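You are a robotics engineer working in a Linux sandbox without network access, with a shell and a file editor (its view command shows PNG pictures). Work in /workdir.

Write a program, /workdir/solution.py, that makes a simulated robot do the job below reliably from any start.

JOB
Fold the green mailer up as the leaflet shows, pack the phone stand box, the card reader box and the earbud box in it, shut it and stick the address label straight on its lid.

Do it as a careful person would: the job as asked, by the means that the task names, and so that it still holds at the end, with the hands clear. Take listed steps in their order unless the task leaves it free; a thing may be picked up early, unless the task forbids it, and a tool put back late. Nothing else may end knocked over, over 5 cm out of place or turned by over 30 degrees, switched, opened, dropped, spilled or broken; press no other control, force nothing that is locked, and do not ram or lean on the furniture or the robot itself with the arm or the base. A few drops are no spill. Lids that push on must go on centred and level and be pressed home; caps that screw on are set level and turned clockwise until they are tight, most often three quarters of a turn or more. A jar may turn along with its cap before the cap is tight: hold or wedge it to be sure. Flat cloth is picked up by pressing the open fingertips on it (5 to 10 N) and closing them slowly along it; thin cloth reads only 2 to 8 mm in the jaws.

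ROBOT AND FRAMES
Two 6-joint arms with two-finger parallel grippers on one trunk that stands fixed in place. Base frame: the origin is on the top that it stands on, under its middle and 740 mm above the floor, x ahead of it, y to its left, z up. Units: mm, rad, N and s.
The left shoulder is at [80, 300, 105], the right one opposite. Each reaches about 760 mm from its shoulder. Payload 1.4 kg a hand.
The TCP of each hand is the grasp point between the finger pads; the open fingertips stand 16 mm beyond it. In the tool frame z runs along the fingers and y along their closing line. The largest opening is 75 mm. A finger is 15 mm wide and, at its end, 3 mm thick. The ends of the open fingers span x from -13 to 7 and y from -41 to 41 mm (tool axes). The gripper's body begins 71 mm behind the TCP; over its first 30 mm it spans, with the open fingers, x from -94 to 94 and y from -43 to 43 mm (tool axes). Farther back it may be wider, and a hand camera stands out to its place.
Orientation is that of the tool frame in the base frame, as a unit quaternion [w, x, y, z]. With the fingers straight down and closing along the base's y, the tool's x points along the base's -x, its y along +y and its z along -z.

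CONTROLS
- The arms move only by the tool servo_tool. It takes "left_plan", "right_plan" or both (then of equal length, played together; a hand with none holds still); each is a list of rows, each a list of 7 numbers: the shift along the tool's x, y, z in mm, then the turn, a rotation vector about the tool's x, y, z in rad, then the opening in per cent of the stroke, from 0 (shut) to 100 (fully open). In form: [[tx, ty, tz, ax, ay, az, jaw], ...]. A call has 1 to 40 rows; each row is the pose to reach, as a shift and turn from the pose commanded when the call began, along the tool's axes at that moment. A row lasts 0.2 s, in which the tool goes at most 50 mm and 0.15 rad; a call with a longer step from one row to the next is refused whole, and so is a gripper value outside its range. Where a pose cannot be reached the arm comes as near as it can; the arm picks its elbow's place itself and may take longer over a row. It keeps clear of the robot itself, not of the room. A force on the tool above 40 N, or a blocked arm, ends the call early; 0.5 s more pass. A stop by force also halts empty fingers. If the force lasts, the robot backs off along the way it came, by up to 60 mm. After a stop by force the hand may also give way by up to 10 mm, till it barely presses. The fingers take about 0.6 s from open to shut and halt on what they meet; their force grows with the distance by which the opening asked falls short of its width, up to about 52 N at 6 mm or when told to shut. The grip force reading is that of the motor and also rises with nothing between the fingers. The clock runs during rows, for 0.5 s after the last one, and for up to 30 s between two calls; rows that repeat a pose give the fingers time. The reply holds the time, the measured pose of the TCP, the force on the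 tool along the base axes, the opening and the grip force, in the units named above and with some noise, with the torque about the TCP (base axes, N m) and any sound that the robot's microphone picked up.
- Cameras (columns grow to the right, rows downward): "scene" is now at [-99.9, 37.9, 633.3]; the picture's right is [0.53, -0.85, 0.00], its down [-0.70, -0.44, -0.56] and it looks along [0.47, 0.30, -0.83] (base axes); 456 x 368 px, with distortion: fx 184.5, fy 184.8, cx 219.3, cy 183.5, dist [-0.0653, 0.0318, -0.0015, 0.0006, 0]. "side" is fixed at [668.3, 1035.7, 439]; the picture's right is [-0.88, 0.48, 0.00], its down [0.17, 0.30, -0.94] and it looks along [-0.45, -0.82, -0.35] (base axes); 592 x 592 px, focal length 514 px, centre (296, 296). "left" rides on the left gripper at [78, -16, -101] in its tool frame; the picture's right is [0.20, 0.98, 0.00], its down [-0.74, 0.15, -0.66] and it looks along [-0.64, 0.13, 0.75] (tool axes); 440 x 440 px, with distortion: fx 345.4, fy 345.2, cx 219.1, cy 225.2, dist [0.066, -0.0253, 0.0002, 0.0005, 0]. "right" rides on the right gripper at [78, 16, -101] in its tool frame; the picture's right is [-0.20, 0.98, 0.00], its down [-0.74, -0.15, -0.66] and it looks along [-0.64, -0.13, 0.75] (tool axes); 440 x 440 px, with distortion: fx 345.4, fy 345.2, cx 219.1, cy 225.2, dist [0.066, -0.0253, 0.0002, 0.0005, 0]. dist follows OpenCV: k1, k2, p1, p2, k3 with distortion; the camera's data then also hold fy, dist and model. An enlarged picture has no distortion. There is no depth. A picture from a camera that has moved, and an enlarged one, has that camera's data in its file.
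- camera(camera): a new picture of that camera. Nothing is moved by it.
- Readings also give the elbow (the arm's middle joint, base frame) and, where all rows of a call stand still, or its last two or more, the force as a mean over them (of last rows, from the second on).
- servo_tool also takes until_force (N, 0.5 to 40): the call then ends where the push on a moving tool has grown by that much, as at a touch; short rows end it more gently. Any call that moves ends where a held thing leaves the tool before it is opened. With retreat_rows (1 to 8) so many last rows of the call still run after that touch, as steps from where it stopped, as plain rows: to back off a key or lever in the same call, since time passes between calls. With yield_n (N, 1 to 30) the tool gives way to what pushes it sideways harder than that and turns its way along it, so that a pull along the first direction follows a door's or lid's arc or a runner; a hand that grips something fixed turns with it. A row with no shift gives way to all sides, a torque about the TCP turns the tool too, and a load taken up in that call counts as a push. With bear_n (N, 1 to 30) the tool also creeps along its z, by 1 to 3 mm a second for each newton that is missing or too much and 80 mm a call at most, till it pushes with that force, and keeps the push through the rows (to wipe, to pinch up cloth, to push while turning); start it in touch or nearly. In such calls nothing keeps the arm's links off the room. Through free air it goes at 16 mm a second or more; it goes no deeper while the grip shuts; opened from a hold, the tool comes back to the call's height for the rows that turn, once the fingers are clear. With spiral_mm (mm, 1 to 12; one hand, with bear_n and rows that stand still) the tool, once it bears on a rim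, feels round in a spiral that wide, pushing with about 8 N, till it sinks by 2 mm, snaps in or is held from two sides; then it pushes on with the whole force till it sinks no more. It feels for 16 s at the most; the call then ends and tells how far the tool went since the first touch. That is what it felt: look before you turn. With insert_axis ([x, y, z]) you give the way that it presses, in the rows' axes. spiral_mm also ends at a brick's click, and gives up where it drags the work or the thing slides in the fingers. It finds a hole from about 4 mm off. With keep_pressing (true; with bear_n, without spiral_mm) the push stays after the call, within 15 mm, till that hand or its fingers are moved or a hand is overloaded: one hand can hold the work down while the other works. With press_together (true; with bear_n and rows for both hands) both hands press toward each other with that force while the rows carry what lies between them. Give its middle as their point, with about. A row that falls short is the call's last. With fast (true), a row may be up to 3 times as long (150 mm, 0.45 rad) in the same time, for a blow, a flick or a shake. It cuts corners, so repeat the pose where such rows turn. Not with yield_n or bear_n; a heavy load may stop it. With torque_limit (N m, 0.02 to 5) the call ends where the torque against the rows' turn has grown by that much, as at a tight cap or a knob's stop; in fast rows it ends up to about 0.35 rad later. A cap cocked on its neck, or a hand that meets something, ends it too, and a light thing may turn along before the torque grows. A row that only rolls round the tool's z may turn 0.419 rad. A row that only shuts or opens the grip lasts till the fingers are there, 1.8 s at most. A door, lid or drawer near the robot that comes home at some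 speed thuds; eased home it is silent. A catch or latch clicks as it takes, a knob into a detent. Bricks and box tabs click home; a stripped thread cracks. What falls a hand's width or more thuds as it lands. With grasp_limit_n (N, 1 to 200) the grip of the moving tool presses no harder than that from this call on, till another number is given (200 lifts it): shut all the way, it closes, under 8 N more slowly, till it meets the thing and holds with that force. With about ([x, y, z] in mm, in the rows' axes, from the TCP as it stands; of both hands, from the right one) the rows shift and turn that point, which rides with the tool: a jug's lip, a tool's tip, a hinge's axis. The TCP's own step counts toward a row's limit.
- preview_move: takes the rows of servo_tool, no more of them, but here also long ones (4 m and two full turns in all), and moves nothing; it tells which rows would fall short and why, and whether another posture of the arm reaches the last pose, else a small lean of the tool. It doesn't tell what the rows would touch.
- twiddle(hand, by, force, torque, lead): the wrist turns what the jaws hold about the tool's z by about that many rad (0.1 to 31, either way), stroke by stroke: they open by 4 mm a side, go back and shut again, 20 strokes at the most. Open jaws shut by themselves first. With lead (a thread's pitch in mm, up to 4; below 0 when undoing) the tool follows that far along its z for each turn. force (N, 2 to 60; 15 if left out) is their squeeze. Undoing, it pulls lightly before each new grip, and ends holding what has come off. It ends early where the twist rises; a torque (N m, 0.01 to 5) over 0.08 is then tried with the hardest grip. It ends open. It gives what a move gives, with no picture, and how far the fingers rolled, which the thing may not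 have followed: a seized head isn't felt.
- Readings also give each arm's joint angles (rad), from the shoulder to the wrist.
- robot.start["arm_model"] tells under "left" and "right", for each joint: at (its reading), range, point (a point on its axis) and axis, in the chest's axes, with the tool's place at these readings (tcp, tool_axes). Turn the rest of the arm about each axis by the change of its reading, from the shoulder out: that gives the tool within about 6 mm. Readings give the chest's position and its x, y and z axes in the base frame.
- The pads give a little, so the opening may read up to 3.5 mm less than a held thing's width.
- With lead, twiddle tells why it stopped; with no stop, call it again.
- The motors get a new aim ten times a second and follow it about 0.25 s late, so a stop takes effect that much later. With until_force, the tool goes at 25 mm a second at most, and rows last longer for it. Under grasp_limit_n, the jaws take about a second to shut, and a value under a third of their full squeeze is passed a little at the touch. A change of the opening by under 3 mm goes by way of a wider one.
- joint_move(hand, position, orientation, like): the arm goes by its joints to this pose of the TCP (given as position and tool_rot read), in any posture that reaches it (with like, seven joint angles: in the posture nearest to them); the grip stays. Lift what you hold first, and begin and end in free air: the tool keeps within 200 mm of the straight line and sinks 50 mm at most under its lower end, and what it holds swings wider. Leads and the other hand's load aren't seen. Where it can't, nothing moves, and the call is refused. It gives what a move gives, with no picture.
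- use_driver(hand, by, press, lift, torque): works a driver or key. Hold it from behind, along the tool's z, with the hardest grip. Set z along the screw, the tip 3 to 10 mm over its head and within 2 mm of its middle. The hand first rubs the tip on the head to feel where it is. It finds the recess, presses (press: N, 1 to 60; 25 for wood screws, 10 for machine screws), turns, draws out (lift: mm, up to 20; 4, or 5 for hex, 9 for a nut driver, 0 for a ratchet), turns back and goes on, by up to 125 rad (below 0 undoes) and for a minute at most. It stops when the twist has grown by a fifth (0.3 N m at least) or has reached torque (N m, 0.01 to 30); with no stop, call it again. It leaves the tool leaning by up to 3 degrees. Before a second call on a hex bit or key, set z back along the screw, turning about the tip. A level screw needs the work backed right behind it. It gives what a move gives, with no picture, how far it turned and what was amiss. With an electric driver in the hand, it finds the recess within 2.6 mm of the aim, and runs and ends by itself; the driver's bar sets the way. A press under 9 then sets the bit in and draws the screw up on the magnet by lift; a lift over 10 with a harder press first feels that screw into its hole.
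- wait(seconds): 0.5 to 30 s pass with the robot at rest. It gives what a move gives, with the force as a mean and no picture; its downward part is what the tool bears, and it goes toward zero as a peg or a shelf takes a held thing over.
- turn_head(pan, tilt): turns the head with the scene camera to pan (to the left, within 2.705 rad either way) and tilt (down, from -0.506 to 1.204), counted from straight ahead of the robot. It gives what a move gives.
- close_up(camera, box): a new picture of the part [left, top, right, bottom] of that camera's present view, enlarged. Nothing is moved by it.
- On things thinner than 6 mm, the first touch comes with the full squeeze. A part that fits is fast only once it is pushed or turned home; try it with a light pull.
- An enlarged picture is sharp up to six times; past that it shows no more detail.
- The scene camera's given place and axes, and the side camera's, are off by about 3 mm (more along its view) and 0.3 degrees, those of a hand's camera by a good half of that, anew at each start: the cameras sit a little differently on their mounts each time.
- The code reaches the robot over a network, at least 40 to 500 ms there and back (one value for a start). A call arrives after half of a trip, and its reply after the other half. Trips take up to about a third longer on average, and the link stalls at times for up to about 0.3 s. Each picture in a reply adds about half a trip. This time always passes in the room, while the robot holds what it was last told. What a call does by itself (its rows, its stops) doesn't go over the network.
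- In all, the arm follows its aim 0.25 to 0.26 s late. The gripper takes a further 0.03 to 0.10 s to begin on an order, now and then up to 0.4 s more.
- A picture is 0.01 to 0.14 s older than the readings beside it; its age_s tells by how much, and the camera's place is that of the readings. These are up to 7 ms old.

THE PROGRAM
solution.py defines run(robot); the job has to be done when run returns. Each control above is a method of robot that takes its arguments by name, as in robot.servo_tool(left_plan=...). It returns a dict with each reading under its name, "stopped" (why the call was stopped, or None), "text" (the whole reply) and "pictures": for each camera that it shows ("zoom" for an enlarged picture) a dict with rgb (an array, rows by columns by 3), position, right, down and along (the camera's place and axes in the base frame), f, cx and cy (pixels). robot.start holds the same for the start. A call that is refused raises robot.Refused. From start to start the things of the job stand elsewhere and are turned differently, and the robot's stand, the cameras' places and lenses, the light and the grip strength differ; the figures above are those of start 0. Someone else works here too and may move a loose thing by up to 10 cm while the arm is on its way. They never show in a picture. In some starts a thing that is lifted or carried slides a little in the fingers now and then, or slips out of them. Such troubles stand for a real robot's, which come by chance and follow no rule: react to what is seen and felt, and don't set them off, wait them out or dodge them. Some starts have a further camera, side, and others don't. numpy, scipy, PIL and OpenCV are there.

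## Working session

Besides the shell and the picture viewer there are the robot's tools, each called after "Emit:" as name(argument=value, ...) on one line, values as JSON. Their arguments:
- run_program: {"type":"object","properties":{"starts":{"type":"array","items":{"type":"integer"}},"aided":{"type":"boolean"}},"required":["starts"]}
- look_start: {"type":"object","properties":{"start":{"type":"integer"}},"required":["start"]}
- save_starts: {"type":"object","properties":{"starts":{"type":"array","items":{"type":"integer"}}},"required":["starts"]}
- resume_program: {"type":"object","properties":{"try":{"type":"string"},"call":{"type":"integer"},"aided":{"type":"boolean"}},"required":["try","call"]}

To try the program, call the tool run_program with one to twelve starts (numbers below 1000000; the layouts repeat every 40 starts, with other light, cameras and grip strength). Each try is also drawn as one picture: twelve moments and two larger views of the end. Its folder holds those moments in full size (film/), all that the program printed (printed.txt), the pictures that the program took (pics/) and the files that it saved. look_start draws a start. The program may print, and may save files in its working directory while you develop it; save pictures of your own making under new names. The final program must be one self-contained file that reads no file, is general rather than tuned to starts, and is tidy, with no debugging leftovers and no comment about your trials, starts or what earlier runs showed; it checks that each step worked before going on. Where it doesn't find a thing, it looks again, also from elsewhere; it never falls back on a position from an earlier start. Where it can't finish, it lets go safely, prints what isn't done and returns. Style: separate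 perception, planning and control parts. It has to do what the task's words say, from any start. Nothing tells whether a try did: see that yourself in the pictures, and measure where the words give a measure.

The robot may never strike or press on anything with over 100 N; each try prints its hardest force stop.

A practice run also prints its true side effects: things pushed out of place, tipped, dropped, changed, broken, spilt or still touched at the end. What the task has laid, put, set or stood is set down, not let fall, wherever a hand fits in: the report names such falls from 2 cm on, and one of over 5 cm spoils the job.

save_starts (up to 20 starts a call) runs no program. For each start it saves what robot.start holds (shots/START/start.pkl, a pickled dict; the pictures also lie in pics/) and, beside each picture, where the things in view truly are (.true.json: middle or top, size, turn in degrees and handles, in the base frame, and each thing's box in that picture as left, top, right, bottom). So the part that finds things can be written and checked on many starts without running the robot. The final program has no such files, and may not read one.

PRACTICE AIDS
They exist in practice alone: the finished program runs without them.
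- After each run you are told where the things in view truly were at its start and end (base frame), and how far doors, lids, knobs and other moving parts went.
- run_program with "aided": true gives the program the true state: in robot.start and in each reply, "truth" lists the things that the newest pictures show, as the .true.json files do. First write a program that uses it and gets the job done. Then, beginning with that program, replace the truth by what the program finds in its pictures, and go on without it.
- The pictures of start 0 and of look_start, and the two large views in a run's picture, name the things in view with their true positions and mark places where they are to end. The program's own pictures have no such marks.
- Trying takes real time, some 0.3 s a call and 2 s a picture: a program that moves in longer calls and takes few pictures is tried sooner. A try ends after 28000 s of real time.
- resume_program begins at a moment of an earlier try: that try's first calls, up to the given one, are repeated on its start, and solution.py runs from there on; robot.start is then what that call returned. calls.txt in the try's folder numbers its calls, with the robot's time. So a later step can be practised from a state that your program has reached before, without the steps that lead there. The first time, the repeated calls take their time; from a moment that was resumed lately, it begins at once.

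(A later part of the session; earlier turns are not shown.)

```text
truly, parts that move: green mailer right front ear turns from 90 (shut) to 0 (open) degrees: -0 at the start, -27.8 to 139.8 on the way, 89.5 at the end; green mailer front wall turns from 90 (shut) to 0 (open) degrees: 0 at the start, 0 to 148.1 on the way, 89.1 at the end; green mailer right outer wall turns from 90 (shut) to 0 (open) degrees: 0 at the start, -0.3 to 90.5 on the way, 89.6 at the end; green mailer right wall top turns from 90 (shut) to 0 (open) degrees: 0 at the start, -0.2 to 90.3 on the way, 89 at the end; green mailer right inner wall turns from 90 (shut) to 0 (open) degrees: 0 at the start, -0.6 to 136.7 on the way, 90.4 at the end; green mailer left front ear turns from 90 (shut) to 0 (open) degrees: -0 at the start, -27.8 to 143.1 on the way, 89.6 at the end; green mailer right back ear turns from 90 (shut) to 0 (open) degrees: 0 at the start, -33.7 to 140.6 on the way, 89.6 at the end; green mailer back wall turns from 90 (shut) to 0 (open) degrees: -0 at the start, -0.1 to 149.3 on the way, 91.2 at the end
lift: the front panel did not stay folded
stick_label: the label did not come off
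stick_label: the label did not come off
stick_label: the label did not come off
The mailer is folded, packed, shut and labelled.

start 203: the program ran to its end; ended at 2077 s after 867 calls; force stops 0; side effects: none; picture: runs/092_start203/film.png
truly, at the start (base frame, mm): green mailer middle [253.0, 188.0, 2.0], turned 123.0 degrees; phone stand box middle [238.0, -327.0, 9.0], turned 1.0 degrees; green mailer inside top [250.0, 186.0, 3.0], turned 123.0 degrees; card reader box middle [-1.0, -174.0, 9.0], turned -95.0 degrees; earbud box middle [331.0, -199.0, 10.0], turned 29.0 degrees; address label middle [187.0, 533.0, 75.0], turned 89.0 degrees; green mailer front wall middle [331.0, 240.0, 2.0], turned to 0.0 degrees (shut 90.0, open 0.0); green mailer right front ear middle [260.0, 346.0, 2.0], turned to -0.0 degrees (shut 90.0, open 0.0); green mailer left front ear middle [401.0, 133.0, 2.0], turned to -0.0 degrees (shut 90.0, open 0.0); green mailer right outer wall middle [178.0, 302.0, 2.0], turned to 0.0 degrees (shut 90.0, open 0.0); green mailer left outer wall middle [328.0, 75.0, 2.0], turned to 0.0 degrees (shut 90.0, open 0.0); green mailer right wall top middle [158.0, 332.0, 2.0], turned to 0.0 degrees (shut 90.0, open 0.0); green mailer left wall top middle [348.0, 45.0, 2.0], turned to 0.0 degrees (shut 90.0, open 0.0); green mailer right inner wall middle [139.0, 361.0, 2.0], turned to 0.0 degrees (shut 90.0, open 0.0); green mailer back wall middle [174.0, 136.0, 2.0], turned to -0.0 degrees (shut 90.0, open 0.0); green mailer left inner wall middle [367.0, 15.0, 2.0], turned to 0.0 degrees (shut 90.0, open 0.0)
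truly, at the end (base frame, mm): green mailer middle [285.0, -108.0, 2.0], turned 91.0 degrees; card reader box middle [308.0, -110.0, 29.0], turned 92.0 degrees; earbud box middle [297.0, -105.0, 47.0], turned -90.0 degrees; address label middle [287.0, -93.0, 66.0], turned -89.0 degrees; green mailer right wall top middle [284.0, -8.0, 67.0], turned to 84.1 degrees (shut 90.0, open 0.0); green mailer lid middle [285.0, -108.0, 64.0], turned to 91.0 degrees (shut 90.0, open 0.0); green mailer left wall top middle [286.0, -209.0, 67.0], turned to 88.5 degrees (shut 90.0, open 0.0); green mailer right front ear middle [318.0, -8.0, 33.0], turned to 89.5 degrees (shut 90.0, open 0.0); green mailer right lid wing middle [284.0, -20.0, 40.0], turned to 97.9 degrees (shut 90.0, open 0.0); green mailer right outer wall middle [284.0, -5.0, 34.0], turned to 89.6 degrees (shut 90.0, open 0.0); green mailer right inner wall middle [284.0, -12.0, 35.0], turned to 95.2 degrees (shut 90.0, open 0.0)
truly, parts that move: green mailer front wall turns from 90 (shut) to 0 (open) degrees: 0 at the start, 0 to 144.3 on the way, 89.1 at the end; green mailer right front ear turns from 90 (shut) to 0 (open) degrees: -0 at the start, -18.3 to 140.4 on the way, 89.5 at the end; green mailer left front ear turns from 90 (shut) to 0 (open) degrees: -0 at the start, -18.3 to 140.4 on the way, 89.5 at the end; green mailer right outer wall turns from 90 (shut) to 0 (open) degrees: 0 at the start, -0.4 to 90.4 on the way, 89.6 at the end; green mailer left outer wall turns from 90 (shut) to 0 (open) degrees: 0 at the start, -0.1 to 90.4 on the way, 89.6 at the end; green mailer right wall top turns from 90 (shut) to 0 (open) degrees: 0 at the start, -1.2 to 85 on the way, 84.1 at the end; green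 mailer left wall top turns from 90 (shut) to 0 (open) degrees: 0 at the start, -1.6 to 91.4 on the way, 88.5 at the end; green mailer right inner wall turns from 90 (shut) to 0 (open) degrees: 0 at the start, 0 to 138 on the way, 95.2 at the end
stand_back: the back panel is not seen
turn_ear: the back ear- panel did not stay folded
raise_side: the outer+ panel did not stay folded
The mailer is folded, packed, shut and labelled.

start 204: the program ran to its end; ended at 655 s after 240 calls; force stops 1, the hardest at 40 N; side effects: none; picture: runs/092_start204/film.png
truly, at the start (base frame, mm): green mailer middle [297.0, -255.0, 2.0], turned 111.0 degrees; phone stand box middle [-14.0, -482.0, 9.0], turned -131.0 degrees; green mailer inside top [293.0, -256.0, 3.0], turned 111.0 degrees; card reader box middle [118.0, -570.0, 9.0], turned -115.0 degrees; earbud box middle [243.0, -567.0, 10.0], turned 79.0 degrees; address label middle [275.0, 111.0, 75.0], turned 90.0 degrees; green mailer left front ear middle [428.0, -341.0, 2.0], turned to -0.0 degrees (shut 90.0, open 0.0); green mailer front wall middle [384.0, -222.0, 2.0], turned to 0.0 degrees (shut 90.0, open 0.0); green mailer left outer wall middle [345.0, -382.0, 2.0], turned to 0.0 degrees (shut 90.0, open 0.0); green mailer left wall top middle [357.0, -415.0, 2.0], turned to 0.0 degrees (shut 90.0, open 0.0); green mailer left inner wall middle [370.0, -448.0, 2.0], turned to 0.0 degrees (shut 90.0, open 0.0); green mailer left back ear middle [255.0, -407.0, 2.0], turned to 0.0 degrees (shut 90.0, open 0.0); green mailer back wall middle [208.0, -288.0, 2.0], turned to -0.0 degrees (shut 90.0, open 0.0); green mailer right front ear middle [338.0, -103.0, 2.0], turned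 to -0.0 degrees (shut 90.0, open 0.0); green mailer right outer wall middle [248.0, -128.0, 2.0], turned to 0.0 degrees (shut 90.0, open 0.0); label feeder middle [238.0, 111.0, 38.0], turned 90.0 degrees
truly, at the end (base frame, mm): green mailer middle [381.0, -119.0, 27.0], turned 88.0 degrees; phone stand box middle [-14.0, -482.0, 9.0], turned -131.0 degrees; green mailer inside top [377.0, -119.0, 27.0], turned 88.0 degrees; card reader box middle [118.0, -570.0, 9.0], turned -115.0 degrees; earbud box middle [243.0, -567.0, 10.0], turned 79.0 degrees; address label middle [275.0, 111.0, 75.0], turned 90.0 degrees; green mailer right front ear middle [438.0, 6.0, 84.0], turned to -10.6 degrees (shut 90.0, open 0.0); green mailer front wall middle [429.0, -121.0, 84.0], turned to 79.9 degrees (shut 90.0, open 0.0); green mailer right inner wall middle [384.0, 86.0, 35.0], turned to 17.8 degrees (shut 90.0, open 0.0); green mailer right wall top middle [387.0, 52.0, 27.0], turned to -1.4 degrees (shut 90.0, open 0.0); green mailer right outer wall middle [385.0, 16.0, 27.0], turned to 0.0 degrees (shut 90.0, open 0.0); green mailer right back ear middle [298.0, 11.0, 3.0], turned to 0.3 degrees (shut 90.0, open 0.0); label feeder middle [238.0, 111.0, 38.0], turned 90.0 degrees; green mailer left front ear middle [431.0, -248.0, 84.0], turned to -10.6 degrees (shut 90.0, open 0.0); green mailer back wall middle [293.0, -117.0, 2.0], turned to 25.2 degrees (shut 90.0, open 0.0); green mailer right lid wing middle [203.0, 2.0, 3.0], turned to 0.3 degrees (shut 90.0, open 0.0)
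truly, parts that move: green mailer left front ear turns from 90 (shut) to 0 (open) degrees: -0 at the start, -23.7 to -0 on the way, -10.6 at the end; green mailer front wall turns from 90 (shut) to 0 (open) degrees: 0 at the start, 0 to 146.4 on the way, 79.9 at the end; green mailer left outer wall turns from 90 (shut) to 0 (open) degrees: 0 at the start, -0.1 to 2.2 on the way, 0.6 at the end; green mailer left wall top turns from 90 (shut) to 0 (open) degrees: 0 at the start, -2 to 3.4 on the way, -0.7 at the end; green mailer left inner wall turns from 90 (shut) to 0 (open) degrees: 0 at the start, -0.1 to 51.6 on the way, 18.5 at the end; green mailer left back ear turns from 90 (shut) to 0 (open) degrees: 0 at the start, 0 to 0.8 on the way, 0.8 at the end; green mailer back wall turns from 90 (shut) to 0 (open) degrees: -0 at the start, -0.1 to 88 on the way, 25.2 at the end; green mailer right front ear turns from 90 (shut) to 0 (open) degrees: -0 at the start, -23.7 to -0 on the way, -10.6 at the end
lift: the front panel did not stay folded
lift: the front panel did not stay folded
lift: the inner- panel did not stay folded
lift_back: the back panel is not seen
lift_back: the mailer is not found
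lift_back: the mailer is not found
lift_back: the mailer is not found
lift_back: the mailer is not found
lift_back: the mailer is not found
lift_back: the mailer is not found
lift_back: the mailer is not found
Not done: folding the mailer up, packing the boxes, shutting the lid, sticking the label on, taking the hands clear

start 205: the program ran to its end; ended at 2273 s after 942 calls; force stops 1, the hardest at 40 N; side effects: none; picture: runs/092_start205/film.png
truly, at the start (base frame, mm): green mailer middle [282.0, 471.0, 2.0], turned -156.0 degrees; phone stand box middle [558.0, 586.0, 9.0], turned -174.0 degrees; green mailer inside top [283.0, 467.0, 3.0], turned -156.0 degrees; card reader box middle [555.0, 390.0, 9.0], turned 166.0 degrees; earbud box middle [426.0, 660.0, 10.0], turned -167.0 degrees; address label middle [180.0, -21.0, 75.0], turned -126.0 degrees; green mailer right front ear middle [127.0, 502.0, 2.0], turned to -0.0 degrees (shut 90.0, open 0.0); green mailer front wall middle [243.0, 556.0, 2.0], turned to 0.0 degrees (shut 90.0, open 0.0); green mailer right outer wall middle [158.0, 414.0, 2.0], turned to 0.0 degrees (shut 90.0, open 0.0); green mailer right wall top middle [125.0, 400.0, 2.0], turned to 0.0 degrees (shut 90.0, open 0.0); green mailer right inner wall middle [93.0, 385.0, 2.0], turned to 0.0 degrees (shut 90.0, open 0.0); green mailer right back ear middle [204.0, 334.0, 2.0], turned to 0.0 degrees (shut 90.0, open 0.0); green mailer left front ear middle [359.0, 608.0, 2.0], turned to -0.0 degrees (shut 90.0, open 0.0); label feeder middle [210.0, -43.0, 38.0], turned -126.0 degrees; green mailer back wall middle [321.0, 385.0, 2.0], turned to -0.0 degrees (shut 90.0, open 0.0); green mailer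 left outer wall middle [406.0, 527.0, 2.0], turned to 0.0 degrees (shut 90.0, open 0.0)
truly, at the end (base frame, mm): green mailer middle [340.0, 84.0, 2.0], turned 61.0 degrees; phone stand box middle [345.0, 78.0, 12.0], turned -120.0 degrees; green mailer inside top [336.0, 86.0, 3.0], turned 61.0 degrees; card reader box middle [347.0, 81.0, 29.0], turned 62.0 degrees; earbud box middle [348.0, 77.0, 47.0], turned -29.0 degrees; address label middle [349.0, 99.0, 66.0], turned -119.0 degrees; green mailer left wall top middle [291.0, -4.0, 67.0], turned to 78.0 degrees (shut 90.0, open 0.0); green mailer lid middle [340.0, 84.0, 64.0], turned to 91.0 degrees (shut 90.0, open 0.0); green mailer left front ear middle [322.0, -21.0, 34.0], turned to 89.5 degrees (shut 90.0, open 0.0); green mailer left lid wing middle [296.0, 6.0, 40.0], turned to 97.5 degrees (shut 90.0, open 0.0); green mailer left inner wall middle [293.0, -1.0, 36.0], turned to 101.2 degrees (shut 90.0, open 0.0); green mailer left outer wall middle [290.0, -7.0, 34.0], turned to 89.7 degrees (shut 90.0, open 0.0); green mailer front wall middle [395.0, 53.0, 34.0], turned to 87.9 degrees (shut 90.0, open 0.0); green mailer tuck flap middle [391.0, 55.0, 33.0], turned to 88.6 degrees (shut 90.0, open 0.0); green mailer left back ear middle [262.0, 12.0, 32.0], turned to 89.6 degrees (shut 90.0, open 0.0); label feeder middle [208.0, -39.0, 38.0], turned -127.0 degrees
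truly, parts that move: green mailer right front ear turns from 90 (shut) to 0 (open) degrees: -0 at the start, -16.7 to 141.7 on the way, 89.5 at the end; green mailer front wall turns from 90 (shut) to 0 (open) degrees: 0 at the start, 0 to 143.7 on the way, 87.9 at the end; green mailer right outer wall turns from 90 (shut) to 0 (open) degrees: 0 at the start, -2.2 to 90.4 on the way, 89.6 at the end; green mailer right wall top turns from 90 (shut) to 0 (open) degrees: 0 at the start, -0.8 to 85.9 on the way, 85 at the end; green mailer right inner wall turns from 90 (shut) to 0 (open) degrees: 0 at the start, -0.5 to 136 on the way, 94.3 at the end; green mailer right back ear turns from 90 (shut) to 0 (open) degrees: 0 at the start, -11.8 to 141 on the way, 89.6 at the end; green mailer left front ear turns from 90 (shut) to 0 (open) degrees: -0 at the start, -11.4 to 138.3 on the way, 89.5 at the end; green mailer back wall turns from 90 (shut) to 0 (open) degrees: -0 at the start, -0.1 to 146.7 on the way, 91.2 at the end
lift: the front panel did not stay folded
lift: the front panel did not stay folded
lift: the front panel did not stay folded
turn_ear: the back ear+ panel did not stay folded
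The mailer is folded, packed, shut and labelled.

start 206: the program ran to its end; ended at 844 s after 284 calls; force stops 0; side effects: none; picture: runs/092_start206/film.png
truly, at the start (base frame, mm): green mailer middle [267.0, -222.0, 2.0], turned 96.0 degrees; phone stand box middle [264.0, -729.0, 9.0], turned -156.0 degrees; green mailer inside top [263.0, -222.0, 3.0], turned 96.0 degrees; card reader box middle [191.0, -574.0, 9.0], turned 16.0 degrees; earbud box middle [30.0, -548.0, 10.0], turned -98.0 degrees; address label middle [233.0, 142.0, 75.0], turned 92.0 degrees; green mailer left front ear middle [372.0, -340.0, 2.0], turned to -0.0 degrees (shut 90.0, open 0.0); green mailer front wall middle [360.0, -213.0, 2.0], turned to 0.0 degrees (shut 90.0, open 0.0); green mailer left outer wall middle [281.0, -357.0, 2.0], turned to 0.0 degrees (shut 90.0, open 0.0); green mailer left wall top middle [284.0, -393.0, 2.0], turned to 0.0 degrees (shut 90.0, open 0.0); green mailer left inner wall middle [288.0, -428.0, 2.0], turned to 0.0 degrees (shut 90.0, open 0.0); green mailer right front ear middle [347.0, -86.0, 2.0], turned to -0.0 degrees (shut 90.0, open 0.0); green mailer left back ear middle [187.0, -358.0, 2.0], turned to 0.0 degrees (shut 90.0, open 0.0); green mailer back wall middle [173.0, -231.0, 2.0], turned to -0.0 degrees (shut 90.0, open 0.0); label feeder middle [196.0, 140.0, 38.0], turned 92.0 degrees; green mailer right outer wall middle [254.0, -87.0, 2.0], turned to 0.0 degrees (shut 90.0, open 0.0)
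truly, at the end (base frame, mm): green mailer middle [322.0, -106.0, 26.0], turned 94.0 degrees; phone stand box middle [264.0, -729.0, 9.0], turned -156.0 degrees; green mailer inside top [317.0, -106.0, 26.0], turned 94.0 degrees; card reader box middle [191.0, -574.0, 9.0], turned 16.0 degrees; earbud box middle [30.0, -548.0, 10.0], turned -98.0 degrees; address label middle [233.0, 142.0, 75.0], turned 92.0 degrees; green mailer front wall middle [366.0, -103.0, 79.0], turned to 89.6 degrees (shut 90.0, open 0.0); green mailer left front ear middle [381.0, -229.0, 81.0], turned to -15.1 degrees (shut 90.0, open 0.0); green mailer right front ear middle [364.0, 24.0, 81.0], turned to -11.3 degrees (shut 90.0, open 0.0); green mailer left outer wall middle [330.0, -242.0, 26.0], turned to 0.5 degrees (shut 90.0, open 0.0); green mailer right outer wall middle [313.0, 30.0, 26.0], turned to -0.0 degrees (shut 90.0, open 0.0); green mailer left wall top middle [332.0, -278.0, 26.0], turned to -0.6 degrees (shut 90.0, open 0.0); green mailer back wall middle [232.0, -112.0, 2.0], turned to 23.8 degrees (shut 90.0, open 0.0); green mailer right wall top middle [311.0, 65.0, 26.0], turned to -1.3 degrees (shut 90.0, open 0.0); green mailer left inner wall middle [329.0, -311.0, 37.0], turned to 21.9 degrees (shut 90.0, open 0.0); green mailer left back ear middle [242.0, -239.0, 3.0], turned to 1.1 degrees (shut 90.0, open 0.0)
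truly, parts that move: green mailer left front ear turns from 90 (shut) to 0 (open) degrees: -0 at the start, -30.6 to 0.3 on the way, -15.1 at the end; green mailer front wall turns from 90 (shut) to 0 (open) degrees: 0 at the start, 0 to 148.9 on the way, 89.6 at the end; green mailer left outer wall turns from 90 (shut) to 0 (open) degrees: 0 at the start, -0.1 to 2.4 on the way, 0.5 at the end; green mailer left wall top turns from 90 (shut) to 0 (open) degrees: 0 at the start, -0.6 to 4.5 on the way, -0.6 at the end; green mailer left inner wall turns from 90 (shut) to 0 (open) degrees: 0 at the start, 0 to 51.6 on the way, 21.9 at the end; green mailer right front ear turns from 90 (shut) to 0 (open) degrees: -0 at the start, -30.6 to 0.4 on the way, -11.3 at the end; green mailer left back ear turns from 90 (shut) to 0 (open) degrees: 0 at the start, 0 to 1.1 on the way, 1.1 at the end; green mailer back wall turns from 90 (shut) to 0 (open) degrees: -0 at the start, -0.1 to 87.4 on the way, 23.8 at the end
lift: the front panel did not stay folded
lift: the front panel did not stay folded
lift_back: the back panel is not seen
lift_back: the mailer is not found
lift_back: the front wall was not gripped
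lift_back: the mailer is not seen as it should be
lift_back: the mailer is not seen as it should be
lift_back: the mailer is not seen as it should be
lift_back: the front wall was not gripped
lift_back: the front wall was not gripped
Not done: folding the mailer up, packing the boxes, shutting the lid, sticking the label on, taking the hands clear

start 207: the program ran to its end; ended at 1819 s after 865 calls; force stops 1, the hardest at 40 N; side effects: none; picture: runs/092_start207/film.png
truly, at the start (base frame, mm): green mailer middle [290.0, 284.0, 2.0], turned 83.0 degrees; phone stand box middle [95.0, 67.0, 9.0], turned -79.0 degrees; green mailer inside top [286.0, 284.0, 3.0], turned 83.0 degrees; card reader box middle [305.0, -127.0, 9.0], turned 52.0 degrees; earbud box middle [403.0, 62.0, 10.0], turned -65.0 degrees; address label middle [109.0, 530.0, 75.0], turned 93.0 degrees; green mailer front wall middle [383.0, 273.0, 2.0], turned to 0.0 degrees (shut 90.0, open 0.0); green mailer right front ear middle [397.0, 399.0, 2.0], turned to -0.0 degrees (shut 90.0, open 0.0); green mailer left front ear middle [366.0, 146.0, 2.0], turned to -0.0 degrees (shut 90.0, open 0.0); green mailer right outer wall middle [306.0, 419.0, 2.0], turned to 0.0 degrees (shut 90.0, open 0.0); green mailer right wall top middle [310.0, 455.0, 2.0], turned to 0.0 degrees (shut 90.0, open 0.0); green mailer left outer wall middle [273.0, 149.0, 2.0], turned to 0.0 degrees (shut 90.0, open 0.0); green mailer back wall middle [196.0, 295.0, 2.0], turned to -0.0 degrees (shut 90.0, open 0.0); green mailer right inner wall middle [315.0, 490.0, 2.0], turned to 0.0 degrees (shut 90.0, open 0.0); green mailer left wall top middle [269.0, 113.0, 2.0], turned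 to 0.0 degrees (shut 90.0, open 0.0); green mailer right back ear middle [213.0, 422.0, 2.0], turned to 0.0 degrees (shut 90.0, open 0.0)
truly, at the end (base frame, mm): green mailer middle [322.0, 17.0, 2.0], turned 72.0 degrees; phone stand box middle [331.0, 14.0, 12.0], turned 71.0 degrees; card reader box middle [327.0, 15.0, 29.0], turned -109.0 degrees; earbud box middle [327.0, 17.0, 47.0], turned 160.0 degrees; address label middle [331.0, 33.0, 66.0], turned -108.0 degrees; green mailer right wall top middle [353.0, 112.0, 67.0], turned to 80.4 degrees (shut 90.0, open 0.0); green mailer lid middle [322.0, 17.0, 64.0], turned to 91.0 degrees (shut 90.0, open 0.0); green mailer right lid wing middle [349.0, 101.0, 40.0], turned to 99.0 degrees (shut 90.0, open 0.0); green mailer right inner wall middle [352.0, 108.0, 36.0], turned to 98.9 degrees (shut 90.0, open 0.0); green mailer right outer wall middle [354.0, 115.0, 34.0], turned to 89.7 degrees (shut 90.0, open 0.0); green mailer right front ear middle [386.0, 101.0, 33.0], turned to 89.5 degrees (shut 90.0, open 0.0); green mailer right back ear middle [321.0, 122.0, 32.0], turned to 89.6 degrees (shut 90.0, open 0.0); green mailer back wall middle [264.0, 36.0, 34.0], turned to 91.2 degrees (shut 90.0, open 0.0); green mailer front wall middle [381.0, -3.0, 34.0], turned to 89.1 degrees (shut 90.0, open 0.0); green mailer tuck flap middle [378.0, -2.0, 33.0], turned to 88.6 degrees (shut 90.0, open 0.0); green mailer left wall top middle [290.0, -78.0, 67.0], turned to 80.4 degrees (shut 90.0, open 0.0)
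truly, parts that move: green mailer front wall turns from 90 (shut) to 0 (open) degrees: 0 at the start, 0 to 152.9 on the way, 89.1 at the end; green mailer right front ear turns from 90 (shut) to 0 (open) degrees: -0 at the start, -47 to 140 on the way, 89.5 at the end; green mailer left front ear turns from 90 (shut) to 0 (open) degrees: -0 at the start, -47 to 140.3 on the way, 89.5 at the end; green mailer right outer wall turns from 90 (shut) to 0 (open) degrees: 0 at the start, -0.2 to 90.4 on the way, 89.7 at the end; green mailer right wall top turns from 90 (shut) to 0 (open) degrees: 0 at the start, -1.4 to 81 on the way, 80.4 at the end; green mailer left outer wall turns from 90 (shut) to 0 (open) degrees: 0 at the start, -0.1 to 90.5 on the way, 89.7 at the end; green mailer back wall turns from 90 (shut) to 0 (open) degrees: -0 at the start, -0 to 146.6 on the way, 91.2 at the end; green mailer right inner wall turns from 90 (shut) to 0 (open) degrees: 0 at the start, 0 to 137.5 on the way, 98.9 at the end
turn_ear: the front ear+ panel did not stay folded
raise_side: the outer+ panel did not stay folded
The mailer is folded, packed, shut and labelled.

start 208: the program ran to its end; ended at 1867 s after 868 calls; force stops 0; side effects: none; picture: runs/092_start208/film.png
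truly, at the start (base frame, mm): green mailer middle [255.0, 320.0, 2.0], turned 97.0 degrees; phone stand box middle [244.0, -102.0, 9.0], turned -62.0 degrees; green mailer inside top [251.0, 319.0, 3.0], turned 97.0 degrees; card reader box middle [127.0, 15.0, 9.0], turned -16.0 degrees; earbud box middle [312.0, -212.0, 10.0], turned 75.0 degrees; address label middle [156.0, 555.0, 75.0], turned 72.0 degrees; green mailer front wall middle [348.0, 332.0, 2.0], turned to 0.0 degrees (shut 90.0, open 0.0); green mailer left front ear middle [364.0, 205.0, 2.0], turned to 0.0 degrees (shut 90.0, open 0.0); green mailer left outer wall middle [273.0, 185.0, 2.0], turned to -0.0 degrees (shut 90.0, open 0.0); green mailer right front ear middle [331.0, 458.0, 2.0], turned to -0.0 degrees (shut 90.0, open 0.0); green mailer left wall top middle [278.0, 149.0, 2.0], turned to -0.0 degrees (shut 90.0, open 0.0); green mailer left inner wall middle [282.0, 114.0, 2.0], turned to 0.0 degrees (shut 90.0, open 0.0); green mailer right outer wall middle [238.0, 454.0, 2.0], turned to 0.0 degrees (shut 90.0, open 0.0); green mailer back wall middle [162.0, 307.0, 2.0], turned to -0.0 degrees (shut 90.0, open 0.0); green mailer left back ear middle [180.0, 181.0, 2.0], turned to 0.0 degrees (shut 90.0, open 0.0); green mailer right wall top middle [233.0, 490.0, 2.0], turned to 0.0 degrees (shut 90.0, open 0.0)
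truly, at the end (base frame, mm): green mailer middle [314.0, 20.0, 2.0], turned 71.0 degrees; phone stand box middle [321.0, 17.0, 12.0], turned 71.0 degrees; green mailer inside top [311.0, 21.0, 3.0], turned 71.0 degrees; card reader box middle [322.0, 19.0, 29.0], turned -109.0 degrees; earbud box middle [322.0, 19.0, 47.0], turned -19.0 degrees; address label middle [321.0, 34.0, 66.0], turned -109.0 degrees; green mailer right wall top middle [347.0, 114.0, 67.0], turned to 90.7 degrees (shut 90.0, open 0.0); green mailer lid middle [314.0, 20.0, 64.0], turned to 91.0 degrees (shut 90.0, open 0.0); green mailer right lid wing middle [343.0, 104.0, 40.0], turned to 97.5 degrees (shut 90.0, open 0.0); green mailer right inner wall middle [346.0, 111.0, 34.0], turned to 88.6 degrees (shut 90.0, open 0.0); green mailer right outer wall middle [348.0, 118.0, 34.0], turned to 89.6 degrees (shut 90.0, open 0.0); green mailer right back ear middle [315.0, 125.0, 32.0], turned to 89.6 degrees (shut 90.0, open 0.0); green mailer right front ear middle [379.0, 103.0, 33.0], turned to 89.5 degrees (shut 90.0, open 0.0); green mailer back wall middle [257.0, 39.0, 34.0], turned to 91.2 degrees (shut 90.0, open 0.0); green mailer front wall middle [373.0, -1.0, 34.0], turned to 89.1 degrees (shut 90.0, open 0.0); green mailer tuck flap middle [370.0, 0.0, 33.0], turned to 88.6 degrees (shut 90.0, open 0.0)
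truly, parts that move: green mailer front wall turns from 90 (shut) to 0 (open) degrees: 0 at the start, 0 to 143.8 on the way, 89.1 at the end; green mailer left front ear turns from 90 (shut) to 0 (open) degrees: 0 at the start, -17 to 137.4 on the way, 89.5 at the end; green mailer left outer wall turns from 90 (shut) to 0 (open) degrees: -0 at the start, -0.1 to 90.4 on the way, 89.6 at the end; green mailer right front ear turns from 90 (shut) to 0 (open) degrees: -0 at the start, -17 to 141.5 on the way, 89.5 at the end; green mailer left wall top turns from 90 (shut) to 0 (open) degrees: -0 at the start, -0.4 to 85.5 on the way, 83.5 at the end; green mailer left inner wall turns from 90 (shut) to 0 (open) degrees: 0 at the start, -0.1 to 137.5 on the way, 95.9 at the end; green mailer right outer wall turns from 90 (shut) to 0 (open) degrees: 0 at the start, -0.2 to 90.4 on the way, 89.6 at the end; green mailer back wall turns from 90 (shut) to 0 (open) degrees: -0 at the start, -0.1 to 146.1 on the way, 91.2 at the end
lift: the front panel did not stay folded
stand_back: right hand out of reach, approached as far as the arm can: row 16 (row 16: the arm would meet the other arm; short by 18.0 mm and 0.052 rad)
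stand_back: right hand out of reach, approached as far as the arm can: row 17 (row 17: the arm would meet the other arm; short by 20.0 mm and 0.035 rad)
stand_back: there is no free way for the hands
pack: the card reader box is not where it was
stick_label: the mailer has moved
The mailer is folded, packed, shut and labelled.

start 209: the program ran to its end; ended at 2361 s after 1011 calls; force stops 0; side effects: none; picture: runs/092_start209/film.png
truly, at the start (base frame, mm): green mailer middle [296.0, 206.0, 2.0], turned 77.0 degrees; phone stand box middle [236.0, -88.0, 9.0], turned -79.0 degrees; green mailer inside top [292.0, 207.0, 3.0], turned 77.0 degrees; card reader box middle [102.0, -4.0, 9.0], turned 67.0 degrees; earbud box middle [354.0, -126.0, 10.0], turned -66.0 degrees; address label middle [48.0, 491.0, 75.0], turned 83.0 degrees; green mailer right front ear middle [415.0, 308.0, 2.0], turned to -0.0 degrees (shut 90.0, open 0.0); green mailer right outer wall middle [327.0, 338.0, 2.0], turned to 0.0 degrees (shut 90.0, open 0.0); green mailer right wall top middle [336.0, 373.0, 2.0], turned to 0.0 degrees (shut 90.0, open 0.0); green mailer front wall middle [387.0, 184.0, 2.0], turned to 0.0 degrees (shut 90.0, open 0.0); green mailer right inner wall middle [344.0, 407.0, 2.0], turned to 0.0 degrees (shut 90.0, open 0.0); green mailer right back ear middle [235.0, 351.0, 2.0], turned to 0.0 degrees (shut 90.0, open 0.0); green mailer back wall middle [204.0, 228.0, 2.0], turned to -0.0 degrees (shut 90.0, open 0.0); green mailer left front ear middle [356.0, 60.0, 2.0], turned to -0.0 degrees (shut 90.0, open 0.0); green mailer left outer wall middle [264.0, 74.0, 2.0], turned to 0.0 degrees (shut 90.0, open 0.0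); green mailer right lid wing middle [141.0, 362.0, 2.0], turned to 0.0 degrees (shut 90.0, open 0.0)
truly, at the end (base frame, mm): green mailer middle [276.0, -111.0, 2.0], turned 94.0 degrees; phone stand box middle [288.0, -110.0, 12.0], turned 96.0 degrees; green mailer inside top [272.0, -111.0, 3.0], turned 94.0 degrees; card reader box middle [289.0, -110.0, 29.0], turned -84.0 degrees; earbud box middle [288.0, -109.0, 47.0], turned 6.0 degrees; address label middle [48.0, 491.0, 75.0], turned 83.0 degrees; green mailer tuck flap middle [342.0, -107.0, 124.0], turned to 54.0 degrees (shut 90.0, open 0.0); green mailer right lid wing middle [274.0, -23.0, 81.0], turned to 99.6 degrees (shut 90.0, open 0.0); green mailer front wall middle [337.0, -107.0, 34.0], turned to 91.2 degrees (shut 90.0, open 0.0); green mailer right front ear middle [303.0, -9.0, 32.0], turned to 89.6 degrees (shut 90.0, open 0.0); green mailer right wall top middle [270.0, -11.0, 67.0], turned to 90.3 degrees (shut 90.0, open 0.0); green mailer lid middle [265.0, -112.0, 100.0], turned to 54.7 degrees (shut 90.0, open 0.0); green mailer right inner wall middle [270.0, -15.0, 35.0], turned to 89.0 degrees (shut 90.0, open 0.0); green mailer right outer wall middle [270.0, -8.0, 34.0], turned to 89.6 degrees (shut 90.0, open 0.0); green mailer right back ear middle [237.0, -13.0, 32.0], turned to 89.6 degrees (shut 90.0, open 0.0); green mailer left lid wing middle [285.0, -199.0, 81.0], turned to 97.4 degrees (shut 90.0, open 0.0)
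truly, parts that move: green mailer right front ear turns from 90 (shut) to 0 (open) degrees: -0 at the start, -47 to 144 on the way, 89.6 at the end; green mailer right outer wall turns from 90 (shut) to 0 (open) degrees: 0 at the start, -0.4 to 90.4 on the way, 89.6 at the end; green mailer right wall top turns from 90 (shut) to 0 (open) degrees: 0 at the start, -0.5 to 91.3 on the way, 90.3 at the end; green mailer front wall turns from 90 (shut) to 0 (open) degrees: 0 at the start, 0 to 152.9 on the way, 91.2 at the end; green mailer right inner wall turns from 90 (shut) to 0 (open) degrees: 0 at the start, -0.9 to 134.4 on the way, 89 at the end; green mailer right back ear turns from 90 (shut) to 0 (open) degrees: 0 at the start, -24.3 to 142.7 on the way, 89.6 at the end; green mailer back wall turns from 90 (shut) to 0 (open) degrees: -0 at the start, -0.1 to 146.3 on the way, 91.2 at the end; green mailer left front ear turns from 90 (shut) to 0 (open) degrees: -0 at the start, -47 to 141.6 on the way, 89.6 at the end
turn_ear: the back ear- panel is not seen
turn_ear: the front ear+ panel did not stay folded
shut_lid: the lid did not stay shut
shut_lid: the lid did not stay shut
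shut_lid: the lid did not stay shut
shut_lid: no way to do it was found
shut_lid: the lid did not stay shut
shut_lid: the lid did not stay shut
Not done: shutting the lid, sticking the label on, taking the hands clear
```

```bash
cd /workdir; for s in 200 201 202 203 204 205 206 207 208 209; do echo "== $s"; cut -c1-120 runs/092_start$s/printed.txt | uniq -c | tail -n 9; done
```

```text
== 200
      1 stand_back: the back panel is not seen
      2 turn_ear: the front ear+ panel did not stay folded
      6 turn_ear: no way to do it was found
      1 Not done: folding the mailer up, packing the boxes, shutting the lid, sticking the label on, taking the hands clear
== 201
      1 lift: the front panel did not stay folded
      1 stand_back: right hand out of reach, approached as far as the arm can: row 13 (row 13: the arm would meet the other arm;
      1 lock_side: the front wall was not gripped
      1 The mailer is folded, packed, shut and labelled.
== 202
      1 lift: the front panel did not stay folded
      3 stick_label: the label did not come off
      1 The mailer is folded, packed, shut and labelled.
== 203
      1 stand_back: the back panel is not seen
      1 turn_ear: the back ear- panel did not stay folded
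      1 raise_side: the outer+ panel did not stay folded
      1 The mailer is folded, packed, shut and labelled.
== 204
      2 lift: the front panel did not stay folded
      1 lift: the inner- panel did not stay folded
      1 lift_back: the back panel is not seen
      7 lift_back: the mailer is not found
      1 Not done: folding the mailer up, packing the boxes, shutting the lid, sticking the label on, taking the hands clear
== 205
      3 lift: the front panel did not stay folded
      1 turn_ear: the back ear+ panel did not stay folded
      1 The mailer is folded, packed, shut and labelled.
== 206
      2 lift: the front panel did not stay folded
      1 lift_back: the back panel is not seen
      1 lift_back: the mailer is not found
      1 lift_back: the front wall was not gripped
      3 lift_back: the mailer is not seen as it should be
      2 lift_back: the front wall was not gripped
      1 Not done: folding the mailer up, packing the boxes, shutting the lid, sticking the label on, taking the hands clear
== 207
      1 turn_ear: the front ear+ panel did not stay folded
      1 raise_side: the outer+ panel did not stay folded
      1 The mailer is folded, packed, shut and labelled.
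== 208
      1 lift: the front panel did not stay folded
      1 stand_back: right hand out of reach, approached as far as the arm can: row 16 (row 16: the arm would meet the other arm;
      1 stand_back: right hand out of reach, approached as far as the arm can: row 17 (row 17: the arm would meet the other arm;
      1 stand_back: there is no free way for the hands
      1 pack: the card reader box is not where it was
      1 stick_label: the mailer has moved
      1 The mailer is folded, packed, shut and labelled.
== 209
      1 turn_ear: the back ear- panel is not seen
      1 turn_ear: the front ear+ panel did not stay folded
      3 shut_lid: the lid did not stay shut
      1 shut_lid: no way to do it was found
      2 shut_lid: the lid did not stay shut
      1 Not done: shutting the lid, sticking the label on, taking the hands clear
```

```bash
cd /workdir; cmp solution.py runs/092_start201/solution.py && echo same; timeout 30 python3 - <<'E'
import cv2,glob,numpy as np
ims=[]
for s,k in [(s,-1) for s in range(200,210)]+[(202,0),(201,0)]:
    f=sorted(glob.glob(f'runs/092_start{s}/film/*.png'))[k]
    im=cv2.resize(cv2.imread(f),(480,360),interpolation=cv2.INTER_AREA); cv2.putText(im,f'{s} {"end" if k else "start"}',(3,34),0,.6,(0,255,255),2); ims.append(im)
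cv2.imwrite('m.png',np.vstack([np.hstack(ims[i:i+4]) for i in (0,4,8)]))
E
```

```text
same
```

View /workdir/m.png

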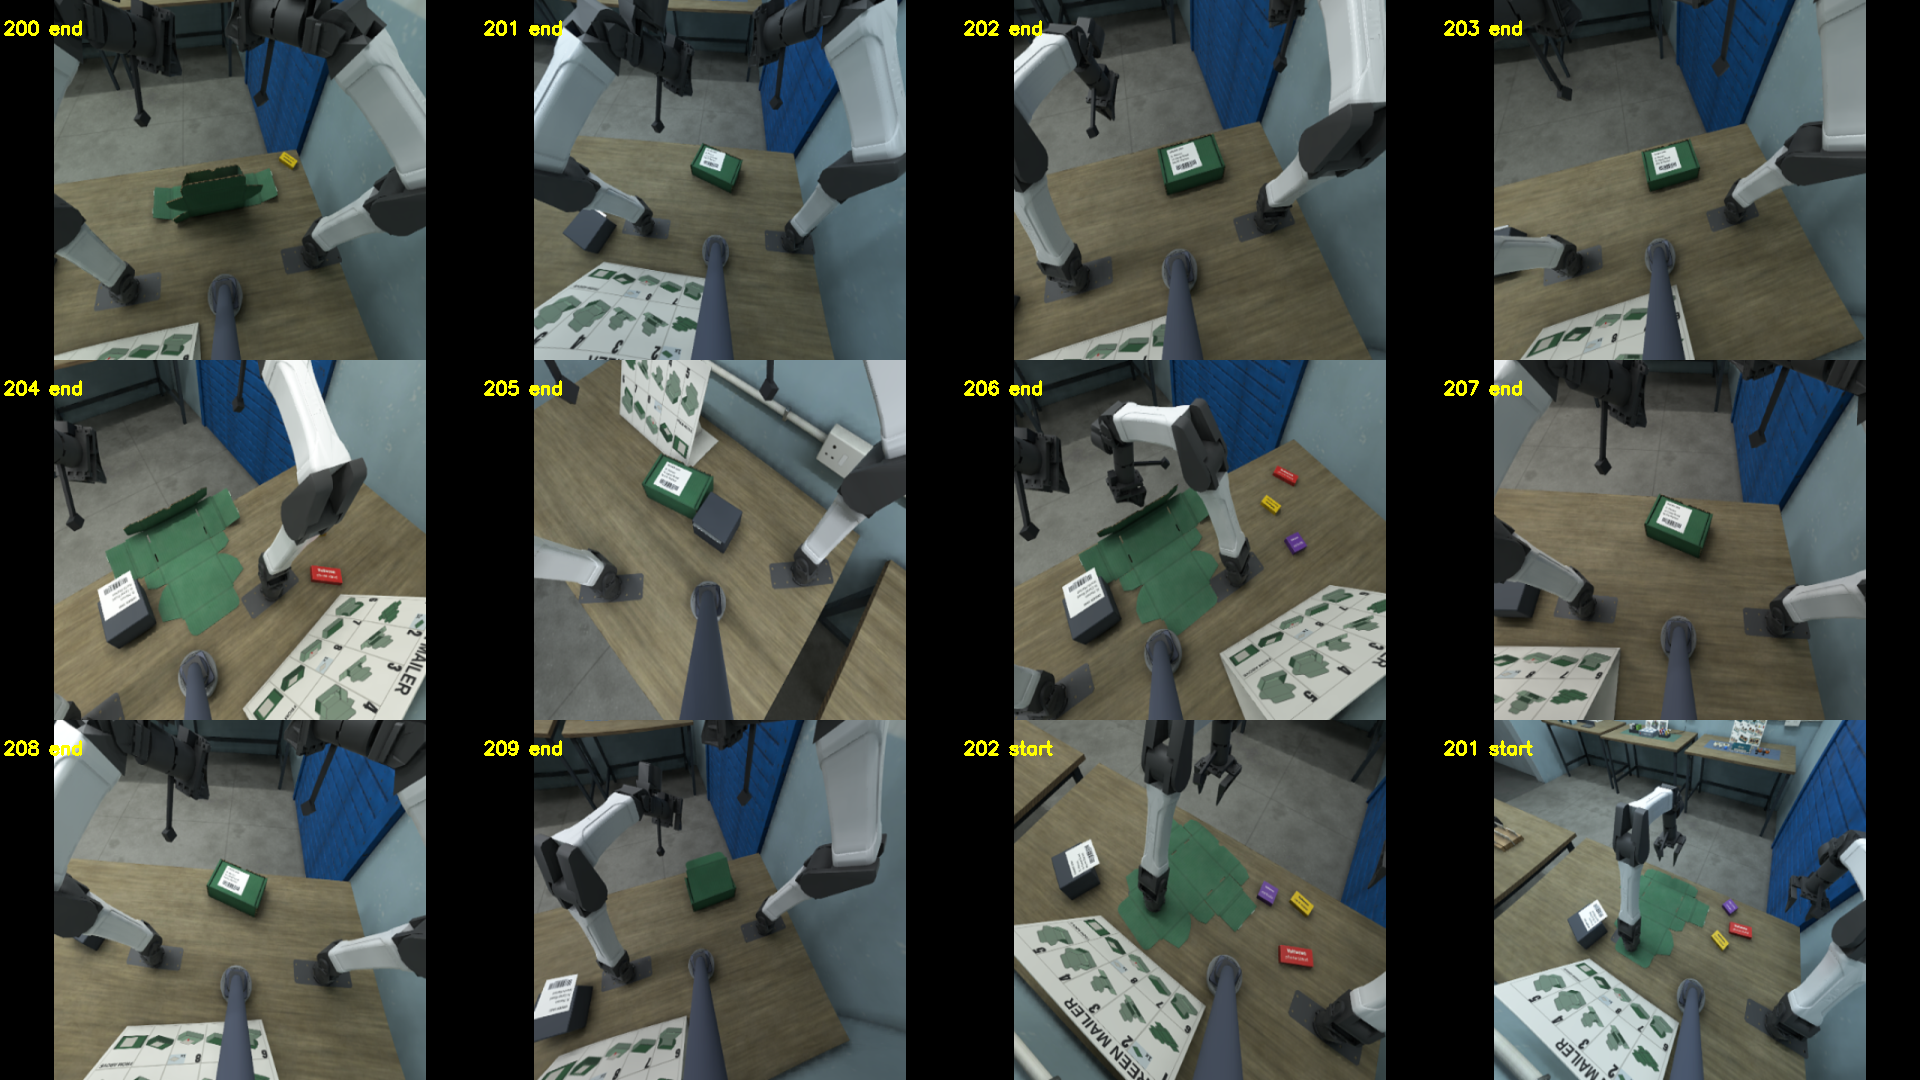

